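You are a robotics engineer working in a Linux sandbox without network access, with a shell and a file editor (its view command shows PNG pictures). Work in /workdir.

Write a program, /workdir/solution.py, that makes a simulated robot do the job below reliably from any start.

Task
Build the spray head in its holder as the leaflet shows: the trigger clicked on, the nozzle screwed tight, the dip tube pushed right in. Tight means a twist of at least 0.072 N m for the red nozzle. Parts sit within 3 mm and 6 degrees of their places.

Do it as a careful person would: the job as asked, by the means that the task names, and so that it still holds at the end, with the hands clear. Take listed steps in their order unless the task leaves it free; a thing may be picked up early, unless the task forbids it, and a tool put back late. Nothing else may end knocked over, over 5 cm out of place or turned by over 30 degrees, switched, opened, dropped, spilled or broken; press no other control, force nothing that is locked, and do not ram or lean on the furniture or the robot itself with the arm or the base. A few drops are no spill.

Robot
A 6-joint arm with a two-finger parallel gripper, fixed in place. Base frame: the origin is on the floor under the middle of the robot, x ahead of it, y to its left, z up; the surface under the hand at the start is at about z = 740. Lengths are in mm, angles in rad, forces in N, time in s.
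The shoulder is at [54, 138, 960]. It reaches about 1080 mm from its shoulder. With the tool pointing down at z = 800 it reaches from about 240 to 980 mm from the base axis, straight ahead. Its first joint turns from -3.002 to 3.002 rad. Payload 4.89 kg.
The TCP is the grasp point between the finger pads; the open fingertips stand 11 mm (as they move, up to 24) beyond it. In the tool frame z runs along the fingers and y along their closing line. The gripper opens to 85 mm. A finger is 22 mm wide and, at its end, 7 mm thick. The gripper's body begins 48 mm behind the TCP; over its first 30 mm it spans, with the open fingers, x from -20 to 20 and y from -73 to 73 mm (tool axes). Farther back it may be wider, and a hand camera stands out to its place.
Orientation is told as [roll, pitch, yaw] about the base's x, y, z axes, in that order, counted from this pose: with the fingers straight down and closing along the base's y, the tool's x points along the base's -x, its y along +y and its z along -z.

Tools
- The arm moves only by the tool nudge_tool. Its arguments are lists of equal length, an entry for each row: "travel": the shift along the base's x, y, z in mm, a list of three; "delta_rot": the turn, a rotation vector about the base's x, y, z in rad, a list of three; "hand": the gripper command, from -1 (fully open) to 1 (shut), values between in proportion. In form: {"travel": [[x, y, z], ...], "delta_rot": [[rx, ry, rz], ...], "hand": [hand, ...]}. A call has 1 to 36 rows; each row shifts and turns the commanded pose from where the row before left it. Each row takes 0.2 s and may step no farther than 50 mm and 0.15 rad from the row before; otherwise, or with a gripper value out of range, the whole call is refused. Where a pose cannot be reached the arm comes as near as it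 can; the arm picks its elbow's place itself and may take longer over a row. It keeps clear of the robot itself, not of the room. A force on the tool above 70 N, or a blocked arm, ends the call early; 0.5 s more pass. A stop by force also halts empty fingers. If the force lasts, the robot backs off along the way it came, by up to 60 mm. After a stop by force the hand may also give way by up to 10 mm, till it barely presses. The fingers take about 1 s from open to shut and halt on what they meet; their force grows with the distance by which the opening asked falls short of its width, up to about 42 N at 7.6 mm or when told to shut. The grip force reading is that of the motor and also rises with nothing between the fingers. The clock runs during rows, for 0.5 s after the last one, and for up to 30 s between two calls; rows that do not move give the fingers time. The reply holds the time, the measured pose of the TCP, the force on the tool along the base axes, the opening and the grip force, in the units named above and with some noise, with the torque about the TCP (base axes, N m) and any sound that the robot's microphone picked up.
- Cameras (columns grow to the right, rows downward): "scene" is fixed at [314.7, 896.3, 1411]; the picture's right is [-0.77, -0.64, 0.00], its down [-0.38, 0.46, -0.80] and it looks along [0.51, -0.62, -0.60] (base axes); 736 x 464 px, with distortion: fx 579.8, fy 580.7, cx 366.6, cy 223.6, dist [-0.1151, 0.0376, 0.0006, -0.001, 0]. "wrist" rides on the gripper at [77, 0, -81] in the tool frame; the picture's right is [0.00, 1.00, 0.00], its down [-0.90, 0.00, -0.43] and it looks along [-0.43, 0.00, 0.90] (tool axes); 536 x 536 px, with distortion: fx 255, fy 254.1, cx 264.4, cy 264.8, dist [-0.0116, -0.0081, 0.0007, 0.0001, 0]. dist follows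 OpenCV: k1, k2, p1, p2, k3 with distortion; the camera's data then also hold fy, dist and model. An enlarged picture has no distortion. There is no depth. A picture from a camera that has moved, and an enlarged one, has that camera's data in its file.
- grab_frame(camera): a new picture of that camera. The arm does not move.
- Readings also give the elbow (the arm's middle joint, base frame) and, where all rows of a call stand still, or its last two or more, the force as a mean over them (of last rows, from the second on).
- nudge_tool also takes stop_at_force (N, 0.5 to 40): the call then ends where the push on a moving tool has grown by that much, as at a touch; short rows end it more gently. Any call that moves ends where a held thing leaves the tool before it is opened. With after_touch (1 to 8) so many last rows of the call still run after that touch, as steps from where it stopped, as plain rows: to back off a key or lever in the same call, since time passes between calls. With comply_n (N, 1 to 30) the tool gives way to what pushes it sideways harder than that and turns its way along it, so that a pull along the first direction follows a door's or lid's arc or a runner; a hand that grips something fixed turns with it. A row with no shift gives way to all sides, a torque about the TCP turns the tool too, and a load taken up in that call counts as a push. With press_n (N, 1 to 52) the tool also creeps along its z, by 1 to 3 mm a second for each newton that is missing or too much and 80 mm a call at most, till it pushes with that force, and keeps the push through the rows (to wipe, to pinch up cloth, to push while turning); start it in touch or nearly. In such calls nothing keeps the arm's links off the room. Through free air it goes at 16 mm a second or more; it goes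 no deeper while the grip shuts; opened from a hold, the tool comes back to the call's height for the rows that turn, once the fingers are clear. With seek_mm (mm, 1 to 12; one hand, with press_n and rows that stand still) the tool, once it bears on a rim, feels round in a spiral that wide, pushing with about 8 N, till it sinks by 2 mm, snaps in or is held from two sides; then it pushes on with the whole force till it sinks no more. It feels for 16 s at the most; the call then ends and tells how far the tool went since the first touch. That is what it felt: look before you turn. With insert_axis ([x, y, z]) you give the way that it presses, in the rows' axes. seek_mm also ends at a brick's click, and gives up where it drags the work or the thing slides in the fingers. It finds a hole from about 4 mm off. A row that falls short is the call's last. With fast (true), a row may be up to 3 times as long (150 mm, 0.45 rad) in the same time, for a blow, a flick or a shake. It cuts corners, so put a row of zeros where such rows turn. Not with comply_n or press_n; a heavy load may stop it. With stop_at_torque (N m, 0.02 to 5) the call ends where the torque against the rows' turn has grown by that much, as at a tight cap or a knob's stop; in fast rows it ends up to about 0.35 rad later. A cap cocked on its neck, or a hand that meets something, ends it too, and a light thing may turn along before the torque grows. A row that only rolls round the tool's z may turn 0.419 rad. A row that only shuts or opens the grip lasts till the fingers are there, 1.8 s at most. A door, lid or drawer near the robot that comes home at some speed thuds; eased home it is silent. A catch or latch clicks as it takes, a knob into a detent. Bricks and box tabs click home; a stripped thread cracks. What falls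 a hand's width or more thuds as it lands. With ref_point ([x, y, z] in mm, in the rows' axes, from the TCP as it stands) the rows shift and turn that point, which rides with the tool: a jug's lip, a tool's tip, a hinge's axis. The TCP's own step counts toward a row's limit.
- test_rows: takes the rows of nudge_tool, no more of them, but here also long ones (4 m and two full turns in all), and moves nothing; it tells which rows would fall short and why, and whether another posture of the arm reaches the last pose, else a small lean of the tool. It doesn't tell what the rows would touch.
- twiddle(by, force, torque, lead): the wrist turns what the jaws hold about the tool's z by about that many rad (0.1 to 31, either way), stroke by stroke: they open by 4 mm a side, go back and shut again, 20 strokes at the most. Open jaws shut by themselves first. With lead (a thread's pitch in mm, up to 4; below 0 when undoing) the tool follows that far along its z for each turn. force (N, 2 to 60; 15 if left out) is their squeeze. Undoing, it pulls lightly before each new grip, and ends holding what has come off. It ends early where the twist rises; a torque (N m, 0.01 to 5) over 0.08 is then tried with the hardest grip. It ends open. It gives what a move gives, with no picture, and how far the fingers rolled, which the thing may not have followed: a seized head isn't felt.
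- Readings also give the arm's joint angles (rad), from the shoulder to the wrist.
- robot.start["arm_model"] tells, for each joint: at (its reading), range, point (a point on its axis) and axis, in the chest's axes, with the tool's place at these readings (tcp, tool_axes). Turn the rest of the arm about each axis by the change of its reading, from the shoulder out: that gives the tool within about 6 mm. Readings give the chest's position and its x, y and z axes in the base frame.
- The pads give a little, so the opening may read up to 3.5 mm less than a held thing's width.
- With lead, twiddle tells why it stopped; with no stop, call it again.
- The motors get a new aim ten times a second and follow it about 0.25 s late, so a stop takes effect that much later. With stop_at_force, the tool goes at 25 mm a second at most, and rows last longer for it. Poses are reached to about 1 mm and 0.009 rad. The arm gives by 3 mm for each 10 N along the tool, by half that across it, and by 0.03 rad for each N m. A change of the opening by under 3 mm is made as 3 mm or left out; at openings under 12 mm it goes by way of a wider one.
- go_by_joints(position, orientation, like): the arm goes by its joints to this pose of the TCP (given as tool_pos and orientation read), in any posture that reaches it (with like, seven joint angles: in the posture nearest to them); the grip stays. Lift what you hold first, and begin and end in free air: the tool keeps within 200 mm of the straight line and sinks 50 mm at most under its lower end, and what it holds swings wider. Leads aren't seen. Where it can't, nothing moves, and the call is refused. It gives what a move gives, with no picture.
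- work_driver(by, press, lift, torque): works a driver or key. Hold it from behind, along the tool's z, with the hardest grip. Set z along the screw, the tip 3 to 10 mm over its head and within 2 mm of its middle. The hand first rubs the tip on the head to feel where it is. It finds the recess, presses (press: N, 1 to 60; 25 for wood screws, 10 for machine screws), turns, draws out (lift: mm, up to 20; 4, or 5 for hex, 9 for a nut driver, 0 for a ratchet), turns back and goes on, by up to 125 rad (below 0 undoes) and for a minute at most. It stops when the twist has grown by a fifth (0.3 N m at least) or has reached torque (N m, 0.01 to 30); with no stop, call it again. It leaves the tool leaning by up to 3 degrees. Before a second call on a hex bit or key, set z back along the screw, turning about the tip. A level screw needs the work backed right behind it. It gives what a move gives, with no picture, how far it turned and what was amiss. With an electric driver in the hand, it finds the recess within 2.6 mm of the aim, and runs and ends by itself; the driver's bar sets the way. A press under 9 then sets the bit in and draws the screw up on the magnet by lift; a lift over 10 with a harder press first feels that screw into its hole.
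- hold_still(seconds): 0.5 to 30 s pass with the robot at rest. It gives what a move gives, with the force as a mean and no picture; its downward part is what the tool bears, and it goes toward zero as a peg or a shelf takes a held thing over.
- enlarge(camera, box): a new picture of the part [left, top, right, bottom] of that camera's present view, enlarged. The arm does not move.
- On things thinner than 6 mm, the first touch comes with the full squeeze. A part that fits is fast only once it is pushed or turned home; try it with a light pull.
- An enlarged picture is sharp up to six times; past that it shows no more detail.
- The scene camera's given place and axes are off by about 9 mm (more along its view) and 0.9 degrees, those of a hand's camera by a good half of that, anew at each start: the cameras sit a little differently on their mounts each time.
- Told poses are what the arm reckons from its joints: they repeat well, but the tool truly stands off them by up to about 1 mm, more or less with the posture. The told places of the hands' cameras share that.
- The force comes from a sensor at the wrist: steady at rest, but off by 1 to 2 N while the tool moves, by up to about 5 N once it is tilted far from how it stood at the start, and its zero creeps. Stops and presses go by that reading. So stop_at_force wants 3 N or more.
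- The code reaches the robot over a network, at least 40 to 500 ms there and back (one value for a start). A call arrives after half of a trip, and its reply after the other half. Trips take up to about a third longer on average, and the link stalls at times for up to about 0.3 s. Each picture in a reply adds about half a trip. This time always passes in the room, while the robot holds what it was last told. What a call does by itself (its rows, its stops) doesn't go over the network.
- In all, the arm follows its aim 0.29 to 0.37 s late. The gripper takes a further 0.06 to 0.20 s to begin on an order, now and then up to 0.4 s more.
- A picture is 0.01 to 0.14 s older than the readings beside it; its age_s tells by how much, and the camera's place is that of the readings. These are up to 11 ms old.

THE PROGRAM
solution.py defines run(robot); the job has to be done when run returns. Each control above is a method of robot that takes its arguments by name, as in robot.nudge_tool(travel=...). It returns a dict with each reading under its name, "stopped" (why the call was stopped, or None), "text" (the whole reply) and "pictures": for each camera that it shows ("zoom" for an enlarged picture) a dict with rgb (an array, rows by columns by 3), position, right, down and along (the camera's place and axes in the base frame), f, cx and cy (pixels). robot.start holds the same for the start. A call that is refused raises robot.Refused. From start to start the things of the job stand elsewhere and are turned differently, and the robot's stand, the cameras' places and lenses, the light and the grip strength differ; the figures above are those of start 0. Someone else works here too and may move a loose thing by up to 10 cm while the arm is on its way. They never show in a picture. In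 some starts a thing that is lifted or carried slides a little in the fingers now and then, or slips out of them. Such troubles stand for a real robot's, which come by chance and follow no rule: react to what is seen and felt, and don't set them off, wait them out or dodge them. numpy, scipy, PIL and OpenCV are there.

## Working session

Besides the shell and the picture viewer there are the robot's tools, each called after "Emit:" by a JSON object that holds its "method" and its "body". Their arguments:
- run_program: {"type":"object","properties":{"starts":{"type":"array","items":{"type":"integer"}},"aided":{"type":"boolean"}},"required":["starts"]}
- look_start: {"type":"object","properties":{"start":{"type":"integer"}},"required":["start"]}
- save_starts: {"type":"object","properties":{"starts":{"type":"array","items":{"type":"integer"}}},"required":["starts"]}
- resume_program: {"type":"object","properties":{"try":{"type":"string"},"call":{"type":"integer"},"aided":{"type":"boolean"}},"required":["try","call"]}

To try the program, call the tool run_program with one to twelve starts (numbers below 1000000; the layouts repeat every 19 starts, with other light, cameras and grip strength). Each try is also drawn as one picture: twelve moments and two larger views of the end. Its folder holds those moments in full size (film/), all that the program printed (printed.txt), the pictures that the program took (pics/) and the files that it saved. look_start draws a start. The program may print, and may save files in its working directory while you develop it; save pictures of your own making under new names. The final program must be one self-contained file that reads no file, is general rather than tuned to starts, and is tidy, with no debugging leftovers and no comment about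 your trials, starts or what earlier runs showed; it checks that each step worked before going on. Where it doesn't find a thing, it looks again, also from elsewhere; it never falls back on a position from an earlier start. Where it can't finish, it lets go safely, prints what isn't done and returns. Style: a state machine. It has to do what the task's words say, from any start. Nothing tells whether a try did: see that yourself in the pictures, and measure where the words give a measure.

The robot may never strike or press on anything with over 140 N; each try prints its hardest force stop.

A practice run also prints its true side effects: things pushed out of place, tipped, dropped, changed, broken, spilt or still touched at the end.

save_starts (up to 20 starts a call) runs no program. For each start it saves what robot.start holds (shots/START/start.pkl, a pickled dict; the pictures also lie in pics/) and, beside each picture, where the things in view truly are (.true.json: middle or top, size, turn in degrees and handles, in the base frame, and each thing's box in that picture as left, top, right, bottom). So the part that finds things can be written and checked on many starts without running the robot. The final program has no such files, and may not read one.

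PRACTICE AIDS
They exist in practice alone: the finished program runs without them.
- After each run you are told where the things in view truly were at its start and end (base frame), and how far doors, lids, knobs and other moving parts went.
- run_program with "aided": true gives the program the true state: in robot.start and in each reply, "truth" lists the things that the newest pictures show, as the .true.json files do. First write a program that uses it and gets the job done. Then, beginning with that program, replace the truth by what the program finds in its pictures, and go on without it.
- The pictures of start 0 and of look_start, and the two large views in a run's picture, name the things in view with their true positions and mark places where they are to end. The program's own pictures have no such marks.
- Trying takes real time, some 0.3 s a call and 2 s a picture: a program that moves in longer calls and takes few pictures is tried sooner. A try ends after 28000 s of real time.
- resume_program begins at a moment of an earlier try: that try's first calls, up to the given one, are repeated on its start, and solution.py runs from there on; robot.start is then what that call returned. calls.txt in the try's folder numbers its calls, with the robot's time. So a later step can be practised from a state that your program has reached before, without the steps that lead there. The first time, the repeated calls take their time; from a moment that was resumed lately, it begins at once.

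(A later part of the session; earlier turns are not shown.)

```bash
cd /workdir; cat src/a_geom.py src/b_fit.py
```

```text
"""Builds the spray head in its holder, step by step as the leaflet shows.

Parts are found by colour and then located by fitting their outlines to enlarged
pictures of the wrist camera. A state machine (Job) picks, fits and checks one
part after the other. Lengths are in mm, poses are 4 x 4 matrices in the base frame.
"""
from collections import namedtuple
from copy import copy
from itertools import product

import cv2
import numpy as np
from numpy.linalg import inv, norm
from scipy.spatial import ConvexHull, cKDTree
from scipy.spatial.transform import Rotation

UP = np.array([0.0, 0.0, 1.0])
TABLE_Z = 740.0
BOARD_Z = TABLE_Z + 8.7


class Setback(Exception):
    """A step did not go as planned; the state machine looks again and retries."""


# ---------------------------------------------------------------- geometry

def shift(*offset):
    T = np.eye(4)
    T[:3, 3] = offset
    return T


def turn(*rotvec):
    T = np.eye(4)
    T[:3, :3] = cv2.Rodrigues(np.array(rotvec, float))[0]
    return T


def apply(T, points):
    return np.asarray(points, float) @ T[:3, :3].T + T[:3, 3]


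def rotvec(T):
    return Rotation.from_matrix(T[:3, :3]).as_rotvec()


def unit(v):
    return v / norm(v, axis=-1, keepdims=True)


def wrap(angle):
    return (angle + np.pi) % (2 * np.pi) - np.pi


def heading(v):
    return np.arctan2(v[1], v[0])


def angle_between(a, b):
    return np.arccos(np.clip(unit(a) @ unit(b), -1, 1))


def placed(point, yaw=0.0, pitch=0.0):
    return shift(*point) @ turn(0, 0, yaw) @ turn(0, pitch, 0)


def hand_at(point, yaw=0.0, lean=0.0):
    """Hand pose. The camera looks along yaw; with lean > 0 the fingers point that way too."""
    return placed(point, yaw, np.pi - lean)


# ---------------------------------------------------------------- shapes

def block(x, y, z, bevel=0.0):
    """Corner points of a box, with rounded edges if bevel is given."""
    rounding = unit(np.array([(1, 0, 0), (0, 1, 0), (0, 0, 1), (1, 1, 0), (1, 0, 1), (0, 1, 1.0)])) - 1
    return np.unique([np.array([cx, cy, cz]) + bevel * r * (sx, sy, sz)
                      for sx, cx in zip((-1, 1), sorted(x))
                      for sy, cy in zip((-1, 1), sorted(y))
                      for sz, cz in zip((-1, 1), sorted(z)) for r in rounding], axis=0)


def lathe(profile, frame=np.eye(4), sides=40):
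    """Points of a round solid about the frame's z, from (radius, height) pairs."""
    a = np.arange(sides) * 2 * np.pi / sides
    return apply(frame, np.concatenate([np.c_[r * np.cos(a), r * np.sin(a), 0 * a + z] for r, z in profile]))


def prism(outline, y):
    return np.array([(x, side, z) for x, z in outline for side in y], float)


class Shape:
    """A union of convex solids, with rings (the rims of bores) drawn on it.

    The ends (balls: middle, radius) of a long thing count more in a fit, for only they tell where it lies lengthwise.
    """

    def __init__(self, solids, rings=(), ends=()):
        edges, self.planes, skin = [], [], []
        for points in solids:
            hull = ConvexHull(points)
            normals = hull.equations[:, :3]
            for face, (corners, neighbours) in enumerate(zip(hull.simplices, hull.neighbors)):
                for k, other in enumerate(neighbours):
                    if other > face and normals[face] @ normals[other] < 0.99999:
                        edges.append((points[corners[k - 1]], points[corners[k - 2]], normals[face], normals[other]))
            self.planes.append(np.unique(hull.equations.round(4), axis=0))
            skin += [self._cover(points[corners]) for corners in hull.simplices]
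        for radius, frame in rings:
            ring = lathe([(radius, 0)], frame)
            edges += [(a, b, frame[:3, 2], frame[:3, 2]) for a, b in zip(ring, np.roll(ring, 1, 0))]
        self.a, self.b, self.left, self.right = np.array(edges).transpose(1, 0, 2)
        fold = (self.left * self.right).sum(1)
        self.sharp = (fold < np.cos(np.radians(38))) | (fold > 0.999999)
        self.solids, self.rings, self.ends = solids, rings, list(ends)
        self.corners = np.concatenate(solids)
        self.middle = (self.corners.min(0) + self.corners.max(0)) / 2
        self.radius = norm(self.corners - self.middle, axis=1).max()
        skin = np.concatenate(skin)
        cell = np.clip(self.radius / 40, 1.5, 3)
        self.skin = skin[np.unique(np.round(skin / cell), axis=0, return_index=True)[1]]

    @staticmethod
    def _cover(triangle):
        n = int(min(60, norm(triangle - np.roll(triangle, 1, 0), axis=1).max() / 2 + 1))
        i, j = np.triu_indices(n + 1)
        return np.c_[i, j - i, n - j] @ triangle / n

    def hides(self, points, eye, margin=-0.12):
        """Which of the points this shape hides from the eye (all in the shape's frame)."""
        hidden = np.zeros(len(points), bool)
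        for planes in self.planes:
            rate = (eye - points) @ planes[:, :3].T
            meet = (margin - points @ planes[:, :3].T - planes[:, 3]) / np.where(rate == 0, 1e-12, rate)
            hidden |= np.where(rate < 0, meet, 0).max(1, initial=0) < np.where(rate >= 0, meet, 1).min(1, initial=1)
        for radius, frame in self.rings:  # what lies in a bore shows through its mouth
            inner, outer = apply(inv(frame), points), apply(inv(frame), eye)
            mouth = inner + (outer - inner) * inner[:, 2:] / (inner[:, 2:] - outer[2])
            hidden &= (inner[:, 2] * outer[2] > 0) | (norm([inner[:, :2], mouth[:, :2]], axis=2).max(0) > radius - 0.3)
        return hidden

    def edges(self, eye, step):
        """Points, step apart, on the edges seen from the eye, and the edges' directions."""
        left = ((eye - self.a) * self.left).sum(1) > 0
        right = ((eye - self.a) * self.right).sum(1) > 0
        shown = (left != right) | (left & right & self.sharp)
        a, along = self.a[shown], (self.b - self.a)[shown]
        length = norm(np.cross(along, unit(eye - a)), axis=1)
        ends = np.cumsum(length)
        marks = np.arange(step / 2, length.sum(), step)
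        k = np.searchsorted(ends, marks)
        points = a[k] + along[k] * (1 - (ends[k] - marks) / length[k])[:, None]
        seen = ~self.hides(points, eye)
        return points[seen], unit(along[k])[seen]


def mirrored(points):
    return [points, points * (1, -1, 1)]


def tip_reach(width):
    """How far the fingertips stand beyond the TCP at this opening."""
    return np.sqrt(57.15 ** 2 - (width / 2 - 6.1) ** 2) - 33.3


def pads(width):
    tip, arc = tip_reach(width), np.linspace(0, np.pi / 2, 7)
    outline = [(side * (6.1 + 4.9 * np.cos(a)), tip - 4.9 + 4.9 * np.sin(a)) for side in (-1, 1) for a in arc]
    outline += [(-11, tip - 37.4), (11, tip - 37.4)]
    half = width / 2
    return Shape(mirrored(prism(outline, (half, half + 1.56))) + mirrored(prism(outline, (half + 1.56, half + 6.55))))


def hand_boxes(shut, opened):
    """The room that the hand takes between two openings, as rows of x, |y| and z ranges in its own frame."""
    inner, outer, tip, back = shut / 2, opened / 2, max(tip_reach(shut), tip_reach(opened)), tip_reach(opened)
    return np.array([
        (-6.1, 6.1, inner, outer + 6.6, back - 37, tip), (-9.6, 9.6, inner, outer + 6.6, back - 37, tip - 1.4),
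        (-11, 11, inner, outer + 6.6, back - 37, tip - 4.9),                                          # pads
        (-8, 8, inner, outer + 10, back - 37, tip - 4), (-8, 8, inner, outer + 14, back - 37, tip - 11),  # their backs
        (-14.5, 14.5, inner, outer + 39, back - 58, tip - 37), (-20, 20, inner, 60, -48, tip - 52),   # joints, links
        (-20, 20, 0, 74, -100, -48), (-42, 42, 0, 44, -200, -98),                                     # palm, flange
        (-56, -30, 0, 18, -123, -83), (35, 100, 0, 22, -130, -84)])                                   # plug, camera


def fingers(width):
    """The fingers as far as the wrist camera sees them."""
    return Shape([solid for box in hand_boxes(width, width)[:6] for solid in mirrored(block(*box.reshape(3, 2)))])


# Places in the pump body's frame: z runs up the barrel, x toward the collar.
BARREL_TOP = shift(0, 0, 72)
CYLINDER_TOP = shift(24, 0, 44)
COLLAR = shift(42, 0, 16.5) @ turn(0, np.pi / 2, 0)

SHAPES = {
    "board": Shape(
        [block((-134, 134), (-309, 309), (-0.1, 0)), block((10, 40), (-270, -157), (0, 7.5)),
         block((-90, -60), (157, 163), (0, 20.6))]
        + [block(x, (y - 4, y + 4), (0, top)) for y in (-130, -230)
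           for x, top in (((-100, -60), 11.8), ((-88.5, -71.5), 16.5))]),
    "leaflet": Shape([prism([(0, 0), (135, 265), (192, 0)], (-210, 210))]),
    "holder": Shape(
        [block((-105, 105), (-40, 40), (0, 8), 1.3), block((-98.8, -7), (-26.2, 26.2), (5, 24), 1.3),
         block((-98.8, -91.5), (-18.2, 18.2), (22, 34), 1), block((70, 80), (-12, 12), (6, 37.5))]
        + mirrored(block((-91.5, -43), (12.5, 18.2), (22, 34), 1))
        + mirrored(block((-32.7, -12.4), (17.1, 22.1), (22, 34), 1))
        + mirrored(block((-12.4, -7), (8, 22.1), (22, 34), 1))
        + mirrored(prism([(12, 36), (12, 45.8), (8, 45.8), (3.5, 40.5), (3.5, 36)], (70, 80))[:, [1, 0, 2]])),
    "body": Shape(
        [lathe([(7.5, 43), (7.5, 72)]), lathe([(10.8, -27), (10.8, 0)], CYLINDER_TOP),
         np.r_[block((-14, 8.2), (-12, 12), (2, 35), 1.5), block((-10.2, 8.2), (-12, 12), (35, 44.3), 1.5)],
         block((-14, 42), (-12, 12), (0, 18), 2), lathe([(16.45, 0), (16.45, 22)], COLLAR)],
        [(5.25, BARREL_TOP), (8.9, CYLINDER_TOP)]),
    "spring": Shape([lathe([(5.6, 0), (5.6, 13.6)])]),
    "piston": Shape([lathe([(7.6, 0), (7.6, 18)]), lathe([(4, 17), (4, 22.6), (3, 23.6)])]),
    "trigger": Shape(
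        mirrored(block((-18.5, 1), (8, 11.6), (0, 13.2), 0.7))
        + [block((0, 3), (-11.55, 11.55), (2, 17.3), 0.7),
           prism([(1, 17.2), (27.7, 17.6), (28.1, 12.3), (1, 12)], (-7.5, 7.5)),
           prism([(27.7, 17.6), (45.6, 22.4), (47.3, 17.4), (28.1, 12.3)], (-7.5, 7.5)),
           prism([(45.6, 22.4), (60.1, 30), (60.5, 26.4), (47.3, 17.4)], (-7.5, 7.5))]),
    "pin": Shape([lathe([(3.2, 0), (4, 0.9), (4, 19.1), (3.2, 20)])]),
    "nozzle": Shape([lathe([(10.5, 0), (10.5, 19.2), (9, 22)])], [(8.2, turn(np.pi, 0, 0))]),
    "tube": Shape([lathe([(3, 0), (3, 130)]), lathe([(4, 127), (6.45, 131), (6.45, 150), (5.2, 152)])],
                  ends=[((0, 0, 1), 7), ((0, 0, 139), 16)]),
}


# ---------------------------------------------------------------- pictures and outline fitting

CAMERA_ON_HAND = shift(77, 0, -80.6) @ turn(0, -np.arcsin(0.4302), 0) @ turn(0, 0, np.pi / 2)
Fit = namedtuple("Fit", "pose support")


def camera_pose(picture):
    u, _, vt = np.linalg.svd(np.array([picture["right"], picture["down"], picture["along"]]).T)
    T = shift(*picture["position"])
    T[:3, :3] = u @ vt
    return T


class View:
    """An enlarged picture of the wrist camera, which sits at mount in the hand's frame."""

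    def __init__(self, picture, mount, width):
        self.hand = camera_pose(picture) @ inv(CAMERA_ON_HAND)
        self.camera = self.hand @ mount
        self.eye = self.camera[:3, 3]
        self.rgb = np.asarray(picture["rgb"])
        self.f, self.centre = picture["f"], np.array([picture["cx"], picture["cy"]])
        self.size = np.array(self.rgb.shape[1::-1])
        self.tones = cv2.GaussianBlur(np.sqrt(self.rgb.astype(np.float32) + 4), (0, 0), 0.9)
        self.blockers = [(fingers(width), self.hand)]
        self.focus = None
        self.strengths = {}

    def in_frame(self, frame):
        """The same picture, with this frame in place of the base frame."""
        view, back = copy(self), inv(frame)
        view.hand, view.camera, view.eye = back @ self.hand, back @ self.camera, apply(back, self.eye)
        view.blockers = [(shape, back @ pose) for shape, pose in self.blockers]
        return view

    def project(self, points):
        q = (np.asarray(points) - self.eye) @ self.camera[:3, :3]
        return self.centre + self.f * q[..., :2] / np.maximum(q[..., 2:], 1)

    def shows(self, pixels, border=3):
        return ((pixels > border) & (pixels < self.size - 1 - border)).all(-1)

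    def sees(self, points):
        """Which points are in the picture with none of the blockers in front of them."""
        seen = self.shows(self.project(points))
        for other, where in self.blockers:
            seen[seen] = ~other.hides(apply(inv(where), points[seen]), apply(inv(where), self.eye), 0.15)
        return seen

    def on_level(self, pixels, z):
        """The points at height z that these pixels show."""
        flat = (np.asarray(pixels, float) - self.centre) / self.f
        rays = flat @ self.camera[:3, :2].T + self.camera[:3, 2]
        return self.eye + rays * (z - self.eye[2]) / rays[..., 2:]

    def scale(self, point):
        """Pixels per mm at a point."""
        return self.f / ((point - self.eye) @ self.camera[:3, 2])

    def outlines(self, shape, pose):
        """The solids of a shape as polygons in the picture."""
        return [cv2.convexHull(self.project(apply(pose, solid)).clip(-2e4, 2e4).astype(np.float32))[:, 0]
                for solid in shape.solids]

    def edges(self, shape, pose, count):
        """About count visible edge points of a shape (within the focus): places, pixels and normals in the picture."""
        samples = []
        for middle, radius in [self.focus] if self.focus else [(shape.middle, shape.radius)] + shape.ends:
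            step = max(14 * radius / count, 3 / self.scale(apply(pose, middle)))
            points, along = shape.edges(apply(inv(pose), self.eye), step)
            samples.append(np.c_[points, along][norm(points - middle, axis=1) <= radius])
        samples = np.concatenate(samples)
        points, along = apply(pose, samples[:, :3]), samples[:, 3:] @ pose[:3, :3].T
        pixels, keep = self.project(points), self.sees(points)
        normals = unit(self.project(points + 0.01 * along) - pixels + 1e-9)[:, ::-1] * (1, -1)
        return points[keep], pixels[keep], normals[keep]

    def edge_strength(self, blur):
        """Saturated edge strength for each of eight directions, spread over blur pixels."""
        if blur in self.strengths:
            return self.strengths[blur]
        smooth = cv2.GaussianBlur(self.tones, (0, 0), max(0.5, blur / 2))
        gx, gy = (cv2.Sobel(smooth, -1, *order, scale=max(1, blur / 2) / 4) for order in ((1, 0), (0, 1)))
        xx, xy, yy = (gx * gx).sum(2), (gx * gy).sum(2), (gy * gy).sum(2)
        maps = []
        for a in np.arange(8) * np.pi / 8:
            c, s = np.float32([np.cos(a), np.sin(a)])
            across, lengthwise = c * c * xx + 2 * c * s * xy + s * s * yy, s * s * xx - 2 * c * s * xy + c * c * yy
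            g = np.sqrt(np.maximum(across - 2 * lengthwise, 0))
            maps.append(cv2.GaussianBlur(g / (g + 0.35), (0, 0), max(0.5, blur / 3)))
        self.strengths[blur] = np.array(maps)
        return self.strengths[blur]

    def nearest_edges(self, pixels, normals, reach):
        """For each pixel: the offset along its normal to the likeliest edge, and that edge's weight."""
        steps = np.arange(-reach - 1.5, reach + 1.6, 0.5)
        profile = 0
        for side in (-1.5, 0, 1.5):
            line = (pixels + side * normals[:, ::-1] * (1, -1))[:, None] + steps[:, None] * normals[:, None]
            profile = profile + cv2.remap(self.tones, line.astype(np.float32), None, cv2.INTER_CUBIC,
                                          borderMode=cv2.BORDER_REPLICATE) / 3
        slope = norm(profile[:, 2:] - profile[:, :-2], axis=2)
        before, here, after, steps = slope[:, :-2], slope[:, 1:-1], slope[:, 2:], steps[2:-2]
        peak = (here >= before) & (here > after)
        best = np.where(peak, np.minimum(here, 0.8) * np.exp(-0.5 * (steps / (0.6 * reach)) ** 2), 0).argmax(1)
        before, here, after, peak = (m[np.arange(len(best)), best] for m in (before, here, after, peak))
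        offset = steps[best] + peak * 0.25 * (before - after) / np.minimum(before - 2 * here + after, -1e-6)
        return offset, peak * np.clip((here - 0.07) / 0.25, 0, 1)


def direction_bins(normals):
    return np.round(np.arctan2(normals[:, 1], normals[:, 0]) * 8 / np.pi).astype(int) % 8


def nudged(pose, pivot, change):
    return shift(*(pivot + change[:3])) @ turn(*change[3:]) @ shift(*-pivot) @ pose


def pixel_motion(view, points, pivot):
    """How the pixels of points move with each of the six pose changes: (n, 2, 6)."""
    moves = [np.broadcast_to(axis, points.shape) for axis in np.eye(3)]
    moves += [np.cross(axis, points - pivot) for axis in np.eye(3)]
    return np.stack([view.project(points + 1e-3 * m) - view.project(points) for m in moves], -1) * 1e3


def search(shots, pose, spread, rounds=3):
    """The pose, within about spread (three shifts, three turns), whose edges match the pictures best."""
    spread, random = np.array(spread, float), np.random.default_rng(0)
    for _ in range(rounds):
        pivot = apply(pose, shots[0][1].middle)
        changes = np.r_[np.zeros((1, 6)), random.uniform(-1, 1, (3000, 6)) * spread]
        scores = np.zeros(len(changes))
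        for view, shape in shots:
            points, pixels, normals = view.edges(shape, pose, 160)
            if len(points) == 0:
                continue
            maps = view.edge_strength(int(np.clip(spread[:3].max() * view.scale(pivot) / 6 + 0.5, 1, 10)))
            moved = np.round(pixels[..., None] + pixel_motion(view, points, pivot) @ changes.T).astype(int)
            u, v = moved[:, 0].clip(0, view.size[0] - 1), moved[:, 1].clip(0, view.size[1] - 1)
            scores += maps[direction_bins(normals)[:, None], v, u].sum(0)
        pose = nudged(pose, pivot, changes[scores.argmax()])
        spread = spread * 0.4
    return pose


def refine(shots, pose, spread, reaches=(7, 5, 3, 2.5), count=450):
    """Least-squares fit of the edges, held to the first pose by spread; support is the share that match."""
    stiffness = np.diag(1 / np.maximum(spread, 1e-5) ** 2) * 30
    total, support = np.zeros(6), 0.0
    for reach in reaches:
        pivot, rows = apply(pose, shots[0][1].middle), []
        for view, shape in shots:
            points, pixels, normals = view.edges(shape, pose, count)
            if len(points):
                slopes = (pixel_motion(view, points, pivot) * normals[..., None]).sum(1)
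                rows.append(np.c_[(slopes, *view.nearest_edges(pixels, normals, reach))])
        if not rows:
            return Fit(pose, 0.0)
        rows = np.concatenate(rows)
        slopes, offsets, weights, change = rows[:, :6], rows[:, 6], rows[:, 7], np.zeros(6)
        for width in np.array([0.8, 0.5, 0.4, 0.3, 0.3, 0.3]) * reach:
            robust = weights / (1 + ((offsets - slopes @ change) / width) ** 2)
            change = np.linalg.solve(slopes.T * robust @ slopes + stiffness,
                                     slopes.T * robust @ offsets - stiffness @ total)
        pose, total = nudged(pose, pivot, change), total + change
        support = np.mean(np.minimum(2 * weights, 1) * (abs(offsets - slopes @ change) < 1.5))
    return Fit(pose, support)


def locate(shots, pose, spread):
    """Search, then refine. shots are (view, shape) pairs that share the pose."""
    return refine(shots, search(shots, pose, spread), np.array(spread, float))


def slide(shots, pose, reach):
    """The pose, moved along its own z by up to reach, whose edges match the pictures best."""
    fits = [refine(shots, pose @ shift(0, 0, along), np.zeros(6), (3,), 150) for along in np.arange(-reach, reach + 1, 2)]
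    return max(fits, key=lambda fit: fit.support).pose
```

```bash
cd /workdir; cat src/c_world.py src/d_arm.py
```

```text
# ---------------------------------------------------------------- finding things by colour

# Redness and greenness (logarithmic), counted from the board's blue.
HUES = [("blue", -0.7, 0), ("board", 0, 0), ("grey", 0.29, 0), ("table", 0.58, 0.04), ("wood", 0.95, 0.08),
        ("orange", 1.5, 0.18), ("red", 1.45, -0.48), ("green", -0.5, 0.55), ("green", 0.05, 0.24)]

UPRIGHT, LYING, UPSIDE_DOWN = (turn(0, pitch, 0) for pitch in (0, np.pi / 2, np.pi))
ON_SIDE = [turn(np.pi / 2, 0, 0), turn(-np.pi / 2, 0, 0)]

# hues: its colour, and that of its last solid; stances: how a thing can rest; turns: headings tried; score: least colour match; tilt: how far off a stance it may be.
Kind = namedtuple("Kind", "hues stances turns is_round score tilt")
KINDS = {
    "holder": Kind(["grey"], [UPRIGHT], 48, False, 0.4, 0),
    "body": Kind(["grey", "green"], [UPRIGHT] + ON_SIDE, 36, False, 0.3, 0.15),
    "trigger": Kind(["green"], [turn(0, 0.367, 0), UPRIGHT, turn(0, np.pi + 0.2, 0)] + ON_SIDE, 36, False, 0.35, 0.2),
    "tube": Kind(["grey"], [turn(0, np.pi / 2 - 0.026, 0)], 120, True, 0.3, 0.17),
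    "nozzle": Kind(["red"], [UPRIGHT, LYING, UPSIDE_DOWN], 16, True, 0.5, 0.15),
    "piston": Kind(["blue"], [UPRIGHT, LYING, UPSIDE_DOWN], 16, True, 0.45, 0.15),
    "pin": Kind(["orange"], [UPRIGHT, LYING], 16, True, 0.35, 0.15),
    "spring": Kind(["grey"], [UPRIGHT, LYING], 16, True, 0.25, 0.15),
}
PLAN = np.stack(np.mgrid[150:1300:4, -500:1100:4], -1).astype(float)


def log_colours(rgb):
    return np.log(cv2.GaussianBlur(rgb.astype(np.float32), (0, 0), 0.8) + 4)


def hue_masks(rgb, balance, hues):
    r, g, b = (log_colours(rgb) - balance).transpose(2, 0, 1)
    nearest = np.argmin([(r - b - red) ** 2 + (g - (r + b) / 2 - green) ** 2 for _, red, green in HUES], 0)
    return [np.float32([name == hue for name, _, _ in HUES])[nearest] for hue in hues]


def plan_points(z):
    return np.dstack([PLAN, np.full(PLAN.shape[:2], z)])


def match_plan(plan, patches, z):
    """Where on the plan a pattern of weighted rectangles fits best: pose and score."""
    best = Fit(None, -np.inf)
    for yaw in np.radians(np.arange(-30, 31, 2)):
        local = apply(turn(0, 0, -yaw), np.dstack([*np.mgrid[-360:361:4, -360:361:4], np.zeros((181, 181))]))
        kernel = sum(weight * (abs(local[..., 0] - np.mean(x)) < np.ptp(x) / 2) * (abs(local[..., 1]) < half)
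                     for x, half, weight in patches)
        scores = cv2.filter2D(plan, -1, kernel / kernel.clip(0).sum(), borderType=cv2.BORDER_CONSTANT)
        if scores.max() > best.support:
            best = Fit(placed((*PLAN.reshape(-1, 2)[scores.argmax()], z), yaw), scores.max())
    return best


def board_in_scene(picture):
    """The board's rough pose: the bluest rectangle of its size in the scene camera's picture."""
    points = apply(inv(camera_pose(picture)), plan_points(BOARD_Z).reshape(-1, 3))
    lens = np.array([[picture["f"], 0, picture["cx"]], [0, picture["fy"], picture["cy"]], [0, 0, 1]])
    pixels = cv2.projectPoints(points, np.zeros(3), np.zeros(3), lens, np.array(picture["dist"]))[0]
    logs = cv2.remap(log_colours(picture["rgb"]), pixels.reshape(PLAN.shape).astype(np.float32), None, cv2.INTER_LINEAR)
    seen, blueness = logs.all(2), logs[..., 2] - logs[..., 0]
    plan = seen * np.clip((blueness - np.median(blueness[seen]) - 0.25) * 10, -1, 1)
    return match_plan(plan, [((-134, 134), 309, 1)], BOARD_Z)


def paint(canvas, polygons):
    for polygon in polygons:
        cv2.fillConvexPoly(canvas, np.round(polygon * 16).astype(np.int32), 1, shift=4)
    return canvas


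def grown(mask, pixels):
    size = 2 * round(pixels) + 1
    return cv2.dilate(mask, cv2.getStructuringElement(cv2.MORPH_ELLIPSE, (size, size)))


def match_silhouette(view, masks, shape, pose, zoom):
    """Slides a silhouette over the masks (given at this zoom) to where it fits best nearby."""
    middle = apply(pose, shape.middle)
    scale = view.scale(middle) * zoom
    polygons, play = [p * zoom for p in view.outlines(shape, pose)], round(shape.radius * scale)
    gap, rim = play / 20, play / 20 + 3 * scale
    corner = np.floor(np.concatenate(polygons).min(0) - rim - 2)
    size = (np.concatenate(polygons).max(0) + rim + 3 - corner).astype(int)
    inside = paint(np.zeros(size[::-1], np.float32), [p - corner for p in polygons])
    depths = [norm(apply(pose, solid.mean(0)) - view.eye) for solid in shape.solids]
    before = paint(np.zeros_like(inside), [p - corner for p, depth in zip(polygons, depths) if depth < depths[-1]])
    last = paint(np.zeros_like(inside), [polygons[-1] - corner]) * (1 - before)
    ring, scores = grown(inside, rim) - grown(inside, gap), 0
    for mask, area in zip(masks, [inside - last, last] if len(masks) > 1 else [inside]):
        window = cv2.warpAffine(mask, np.c_[np.eye(2), play - corner], (size + 2 * play).tolist())
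        scores += cv2.matchTemplate(window, area / inside.sum() - 1.5 * ring / ring.sum(), cv2.TM_CCORR)
    _, score, _, at = cv2.minMaxLoc(scores)
    found = view.on_level(view.project(middle) + (np.array(at) - play) / zoom, middle[2])
    return Fit(shift(*(found - middle)) @ pose, score)


# ---------------------------------------------------------------- what stands where

class World:
    """The poses of the things, as last seen."""

    def __init__(self, board):
        self.poses = {"board": board}
        self.balance = np.zeros(3)
        self.mirages = []
        self.riders = {}

    def put(self, name, pose):
        """Sets a thing's pose, and with it the poses of the parts built on it."""
        self.poses[name] = pose
        for rider, (base, relative) in self.riders.items():
            if base == name:
                self.put(rider, pose @ relative)

    def mount(self, name, base, pose):
        self.riders[name] = base, inv(self.poses[base]) @ pose
        self.put(name, pose)

    def forget(self, name):
        for lost in [name] + (list(self.riders) if name == "holder" else []):
            self.poses.pop(lost, None)

    def middle(self, name):
        return apply(self.poses[name], SHAPES[name].middle)

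    def distance(self, a, b):
        """The gap between two things, seen from above."""
        first, second = (apply(self.poses[name], SHAPES[name].skin[::3])[:, :2] for name in (a, b))
        return cKDTree(first).query(second)[0].min()

    def beyond_board(self, points):
        return (abs(apply(inv(self.poses["board"]), points)[..., :2]) - (135, 310)).max(-1)

    def ground(self, points, overhang=0.0):
        return np.where(self.beyond_board(points) < overhang, BOARD_Z, TABLE_Z)

    def standing(self, name, stance, point):
        """The pose of a thing that rests in this stance with its middle over a point."""
        shape = SHAPES[name]
        pose = shift(point[0], point[1], 0) @ stance @ shift(*-shape.middle)
        return shift(0, 0, self.ground(point, shape.radius / 4) - apply(pose, shape.corners)[:, 2].min()) @ pose

    def grounded(self, view, name, pose):
        """A pose, slid along the line of sight until the thing rests on the board or the table."""
        shape = SHAPES[name]
        middle = apply(pose, shape.middle)
        drop = apply(pose, shape.corners)[:, 2].min() - self.ground(middle, shape.radius / 4)
        return shift(*(view.on_level(view.project(middle), middle[2] - drop) - middle)) @ pose

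    def height(self, name, pose):
        """How far a thing at this pose floats above the board or the table."""
        corners = apply(pose, SHAPES[name].corners)
        return (corners[:, 2] - self.ground(corners)).min()

    def unlikeliness(self, name, pose):
        height = self.height(name, pose)
        return 0.1 * max(0, -height - 1.5) + 0.02 * np.clip(height - 2.5, 0, 5) * (name != "tube")

    def learn_fixtures(self, views):
        """Takes the colour balance, the board's pose and the leaflet's from pictures of the whole workplace."""
        points = plan_points(BOARD_Z - 4)
        pixels = [view.project(points).astype(np.float32) for view in views]
        nearest = np.argmin([abs(p - view.size / 2).max(-1) for p, view in zip(pixels, views)], 0)
        mosaic = np.choose(nearest[..., None], [cv2.remap(v.rgb, p, None, cv2.INTER_LINEAR) for p, v in zip(pixels, views)])
        seen = mosaic.any(2)
        self.balance = np.median(log_colours(mosaic)[seen & (self.beyond_board(points) < -20)], 0)
        blue, grey = hue_masks(mosaic, self.balance, ["board", "grey"])
        board = match_plan(seen * blue, [((-134, 134), 309, 1)], BOARD_Z)
        if board.support < 0.5:
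            raise Setback("the board is not in view")
        leaflet = match_plan(seen * grey, [((0, 24), 210, 1), ((-24, 0), 210, -1)], TABLE_Z)
        for name, rough in (("board", board), ("leaflet", leaflet)):
            if rough.support > 0.4:
                shots = [(view, SHAPES[name]) for view in views]
                self.poses[name] = locate(shots, rough.pose, (12, 30, 0, 0, 0, 0.06)).pose

    def masks(self, view, name):
        """The pixels of a thing's colours that no other known thing accounts for."""
        hues, scale = KINDS[name].hues, view.scale(view.on_level(view.size / 2, BOARD_Z))
        masks = hue_masks(view.rgb, self.balance, hues)
        if name == "spring":
            grey = cv2.cvtColor(view.rgb, cv2.COLOR_RGB2GRAY)
            dark = grey < 0.7 * cv2.medianBlur(grey, 2 * round(min(16 * scale, 100)) + 1)
            masks = [np.maximum(masks[0], np.float32(0.5) * dark)]
        polygons = [p for shape, pose in view.blockers for p in view.outlines(shape, pose)]
        for other, pose in self.poses.items():
            if other == "leaflet" or other != name and ("grey" in hues or other == "body" and "green" in hues):
                polygons += view.outlines(SHAPES[other], pose)[other == "board":]
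        free = 1 - grown(paint(np.zeros_like(masks[0]), polygons), 2 * scale)
        return [mask * free for mask in masks]

    def spot(self, view, name):
        """Rough poses at which the picture's colours look like this thing, the best first."""
        kind, shape = KINDS[name], SHAPES[name]
        scale = view.scale(view.on_level(view.size / 2, BOARD_Z))
        zoom = min(1, max(0.7, 25 / shape.radius) / scale)
        masks = [cv2.warpAffine(cv2.GaussianBlur(mask, (0, 0), 0.4 / zoom), np.eye(2, 3) * zoom,
                                (view.size * zoom).astype(int).tolist()) for mask in self.masks(view, name)]
        thickness = np.ptp(shape.corners, axis=0).min() * scale * zoom
        density = cv2.GaussianBlur(masks[-1], (0, 0), 0.3 * thickness)
        peaks = (density >= grown(density, thickness)) & (density > kind.score)
        found, tried = [], []
        for peak in cv2.connectedComponentsWithStats(peaks.astype(np.uint8))[3][1:] / zoom:
            point = view.on_level(peak, BOARD_Z + 8)
            if (self.beyond_board(point) > 160 or not view.shows(peak, 5 * scale)
                    or any(norm(point - other) < shape.radius / 2 for other in tried)):
                continue
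            tried.append(point)
            for stance in kind.stances:
                turns = 1 if kind.is_round and abs(stance[2, 2]) > 0.9 else kind.turns
                fits = [match_silhouette(view, masks, shape, self.standing(name, turn(0, 0, yaw) @ stance, point), zoom)
                        for yaw in np.arange(turns) * 2 * np.pi / turns]
                found += [Fit(self.grounded(view, name, fit.pose), fit.support) for k, fit in enumerate(fits)
                          if fit.support >= max(fits[k - 1].support, fits[(k + 1) % turns].support, kind.score)]
        return found

    def settle(self, name, views, rough, close=False):
        """Fits a thing's edges, from a rough pose, in those pictures that show it."""
        kind, shape = KINDS[name], SHAPES[name]
        shots = [(view, shape) for view in views if view.shows(view.project(apply(rough, shape.corners))).mean() > 0.2]
        if not shots:
            return Fit(rough, 0.0)
        stereo = max(norm(view.eye - shots[0][0].eye) for view, _ in shots) > 50
        depth = 12 if stereo and name != "holder" and (close or name in ("trigger", "tube")) else 0
        swing, tilt = 2 * np.pi / kind.turns, kind.tilt * (depth > 0)
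        reach = 3 + shape.radius / 15
        fit = locate(shots, rough, (reach, reach, depth, tilt, tilt, swing))
        if shape.ends:
            return locate(shots, slide(shots, fit.pose, 36), (2, 2, depth / 6, tilt / 6, tilt / 6, 0.02))
        return fit

    def scan(self, views, names, tries=4):
        """Looks for these things, and forgets those that have gone from where the pictures show."""
        for name in names:
            rough = sorted((fit for view in views for fit in self.spot(view, name)
                            if not self.ruled_out(name, fit.pose)), key=lambda fit: -fit.support)[:tries]
            fits = [self.settle(name, views, fit.pose) for fit in rough]
            rated = [(fit.support + first.support, k) for k, (fit, first) in enumerate(zip(fits, rough))
                     if fit.support > 0.35]
            if rated:
                self.put(name, fits[max(rated)[1]].pose)
            elif name in self.poses and any(view.shows(view.project(apply(self.poses[name], SHAPES[name].corners))).all()
                                            for view in views):
                self.forget(name)

    def ruled_out(self, name, pose):
        return any(other == name and norm((apply(pose, SHAPES[name].middle) - point)[:2]) < 8
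                   for other, point in self.mirages)

    def recheck(self, view, name):
        """Makes sure that a thing is still in its place, or looks for it in the same picture."""
        pose, shape = self.poses[name], SHAPES[name]
        inside = paint(np.zeros(view.size[::-1], np.float32), view.outlines(shape, pose))
        if (sum(self.masks(view, name)) * inside).sum() < 0.9 * KINDS[name].score * inside.sum() \
                or self.settle(name, [view], pose).support < 0.55:
            self.scan([view], [name])

    def presence(self, shots, name, pose):
        """How surely these shots show a thing at this pose, by its colour and by its edges: from 0 to 1."""
        colours, edges = [], []
        for view, shape in shots:
            skin = apply(pose, shape.skin)
            u, v = view.project(skin[view.sees(skin)]).round().astype(int).T
            colours += list(sum(hue_masks(view.rgb, self.balance, KINDS[name].hues))[v, u])
            _, pixels, normals = view.edges(shape, pose, 300)
            u, v = pixels.round().astype(int).T
            edges += list(view.edge_strength(2)[direction_bins(normals), v, u])
        return min(sum(values) / max(len(values), 20) for values in (colours, edges))

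    def levelled(self, name, views, pose):
        """A pose, put exactly into the stance that it is close to."""
        for stance in KINDS[name].stances if name not in ("trigger", "tube") else []:
            if KINDS[name].is_round:
                target = unit(pose[:3, 2] * (1, 1, 0)) if stance is LYING else stance[:3, 2]
                now = pose[:3, 2]
            else:
                target, now = UP, pose[:3, :3] @ stance[2, :3]
            if angle_between(now, target) < 0.08:
                pose = nudged(pose, apply(pose, SHAPES[name].middle), np.r_[0, 0, 0, np.cross(now, target)])
                return refine([(view, SHAPES[name]) for view in views], pose, np.array((2, 2, 2, 0, 0, 0.05))).pose
        return pose


# ---------------------------------------------------------------- the arm

SHOULDER = np.array([60.0, 0.0, 960.0])
NOZZLE_PITCH = 2.0


def hand_command(width):
    return float(np.clip(1 - width / 42.6, -1, 1))


Posture = namedtuple("Posture", "base stretch roll sideways joints")


def posture(hand):
    """Base angle, shoulder-to-wrist distance, wrist roll, sideways lean and wrist joint places for a hand pose."""
    axis = hand[:3, 2]
    wrist = hand[:3, 3] - 242.2 * axis
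    base = heading(wrist - SHOULDER) - np.arcsin(134 / max(norm((wrist - SHOULDER)[:2]), 135))
    side = np.array([-np.sin(base), np.cos(base), 0])
    knuckle = unit(np.cross(side, axis))
    level = np.cross(axis, knuckle)
    roll = np.arctan2(np.cross(level, hand[:3, 1]) @ axis, level @ hand[:3, 1])
    joints = wrist + np.cumsum([0 * side, 99.7 * knuckle, -67 * side, -67 * side], 0)
    return Posture(base, norm(joints[-1] - SHOULDER), roll, axis @ side, joints)


def reachable(hand):
    arm = posture(hand)
    return 300 < arm.stretch < 809 and abs(arm.roll) < 2.95 and abs(arm.sideways) < 0.8 and hand[2, 2] < -0.6


def split(hand):
    """A hand's orientation as a swing of its axis from straight down and a yaw inside the wrist's range."""
    axis = hand[:3, 2]
    swing = np.cross(-UP, axis)
    swing *= angle_between(-UP, axis) / max(norm(swing), 1e-9)
    base, _, roll, *_ = posture(hand)
    yaw = heading(-(turn(*-swing) @ hand)[:3, 0])
    return np.r_[hand[:3, 3], swing, base - roll + wrap(yaw - base + roll)]


def between(start, goal, step, turn_step=0.13):
    """Poses from start (left out) to goal, along a straight line."""
    a, b = split(start), split(goal)
    n = int(np.ceil(max(norm(b[:3] - a[:3]) / step, (norm(b[3:6] - a[3:6]) + abs(b[6] - a[6])) / turn_step, 1)))
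    return [shift(*s[:3]) @ turn(*s[3:6]) @ hand_at((0, 0, 0), s[6]) for s in np.linspace(a, b, n + 1)[1:]]


class Arm:
    """Moves in absolute poses, the grip, and the wrist camera."""

    def __init__(self, robot):
        self.robot = robot
        self.reading = robot.start
        self.aim = self.pose
        self.command = hand_command(self.width)
        self.mount = CAMERA_ON_HAND
        self.clicks = 0
        picture = robot.start["pictures"]["wrist"]
        self.lens = picture["f"], np.array([picture["cx"], picture["cy"]]), np.array(picture["rgb"].shape[1::-1])

    @property
    def pose(self):
        T = shift(*self.reading["tool_pos"])
        T[:3, :3] = Rotation.from_euler("xyz", self.reading["orientation"]).as_matrix()
        return T @ hand_at((0, 0, 0))

    @property
    def width(self):
        return self.reading["width"]

    @property
    def force(self):
        return np.array(self.reading["wrist_force"])

    def follow(self, poses, **options):
        """Runs through the poses, one a row. Returns why the arm stopped early, or None."""
        poses = [shift(*(pose[:3, 3].round(1) - pose[:3, 3])) @ pose for pose in poses]  # rows count in 0.1 mm
        for first in range(0, len(poses), 36):
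            part = [self.aim] + poses[first:first + 36]
            self.reading = self.robot.nudge_tool(
                travel=[(b - a)[:3, 3].tolist() for a, b in zip(part, part[1:])],
                delta_rot=[rotvec(b @ inv(a)).tolist() for a, b in zip(part, part[1:])],
                hand=[self.command] * (len(part) - 1), **options)
            self.clicks += any(sound in str(self.reading.get("heard")) for sound in ("snap", "click"))
            if self.reading["stopped"]:
                self.aim = self.pose
                return self.reading["stopped"]
            self.aim = part[-1]
        return None

    def move(self, *goals, step=40.0):
        """Moves through free air, and makes sure that the hand got there."""
        poses = [self.aim]
        for goal in goals:
            upright = norm((goal - poses[-1])[:2, 3]) < 2
            poses += between(poses[-1], goal, min(step, 15) if upright else step) + [goal]
        stopped = self.follow(poses[1:])
        if stopped or norm((self.pose - goals[-1])[:3, 3]) > 4:
            self.aim = self.pose
            raise Setback(f"a move fell short ({stopped})")
        self.aim = shift(*(0.25 * (self.pose - self.aim)[:3, 3]).round(1)) @ self.aim  # keeps track of any drift

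    def give_way(self, way):
        """Takes away the push along a direction."""
        self.follow([shift(*way * ((self.pose - self.aim)[:3, 3] @ way)) @ self.aim])

    def feel(self, offset, step=1.5):
        """Shifts the hand slowly, as far as the offset or a touch. Returns whether it touched.

        The force reading is only steady at rest, so a stop counts once a small further push meets resistance.
        """
        start, goal, way, free = self.aim, shift(*offset) @ self.aim, unit(offset), self.force
        for _ in range(4):
            stopped = self.follow(between(self.aim, goal, step) + [goal], stop_at_force=6)
            if stopped:
                self.aim = shift(*(way * ((self.pose - start)[:3, 3] @ way)).round(1)) @ start
                self.follow([shift(*1.3 * way) @ self.aim])
            if (free - self.force) @ way > 2 or norm(free - self.force) > 5:
                self.give_way(way)
                return True
            if not stopped or (goal - self.aim)[:3, 3] @ way < 0.3:
                return False
        return True

    def press(self, way, force, travel):
        """Pushes on in small steps until a click, or up to this force or travel. Returns whether it met the force."""
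        start, free, clicks, push = self.pose, self.force, self.clicks, 0.0
        while self.clicks == clicks and push < force and (self.pose - start)[:3, 3] @ way < travel:
            if self.follow([shift(*way * (0.8 - 0.8 * way[2])) @ self.aim] * 2):
                break
            push = (free - self.force) @ way
            dbg('press', (self.pose - start)[:3, 3], push, self.force, self.reading['ft_torque'], self.width)  #DBG
        self.give_way(way)
        return push >= force

    def screw(self, angle, torque):
        """Turns what is held along its thread (back, if angle < 0). Returns whether the twist reached the torque."""
        self.reading = self.robot.twiddle(by=angle, force=15, torque=torque, lead=float(np.copysign(NOZZLE_PITCH, angle)))
        dbg('twiddled', {k: self.reading.get(k) for k in ('stopped', 'heard', 'fingers rolled', 'strokes', 'width')})  #DBG
        self.aim, self.command = self.pose, hand_command(self.width)
        return "torque asked" in str(self.reading["stopped"])

    def set_grip(self, width):
        self.command = hand_command(width)
        self.follow([self.aim])

    def look(self, point, radius):
        """An enlarged picture of a ball round a point."""
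        q = apply(inv(self.pose @ self.mount), point)
        f, centre, size = self.lens
        half = np.clip(f * radius * norm(q) / q[2] ** 2, size.min() / 12, size.min() / 2)
        middle = np.clip(f * q[:2] / q[2] + centre, half, size - half)
        box = [int(round(edge)) for edge in (*(middle - half), *(middle + half))]
        return View(self.robot.enlarge(camera="wrist", box=box)["pictures"]["zoom"], self.mount, self.width)
```

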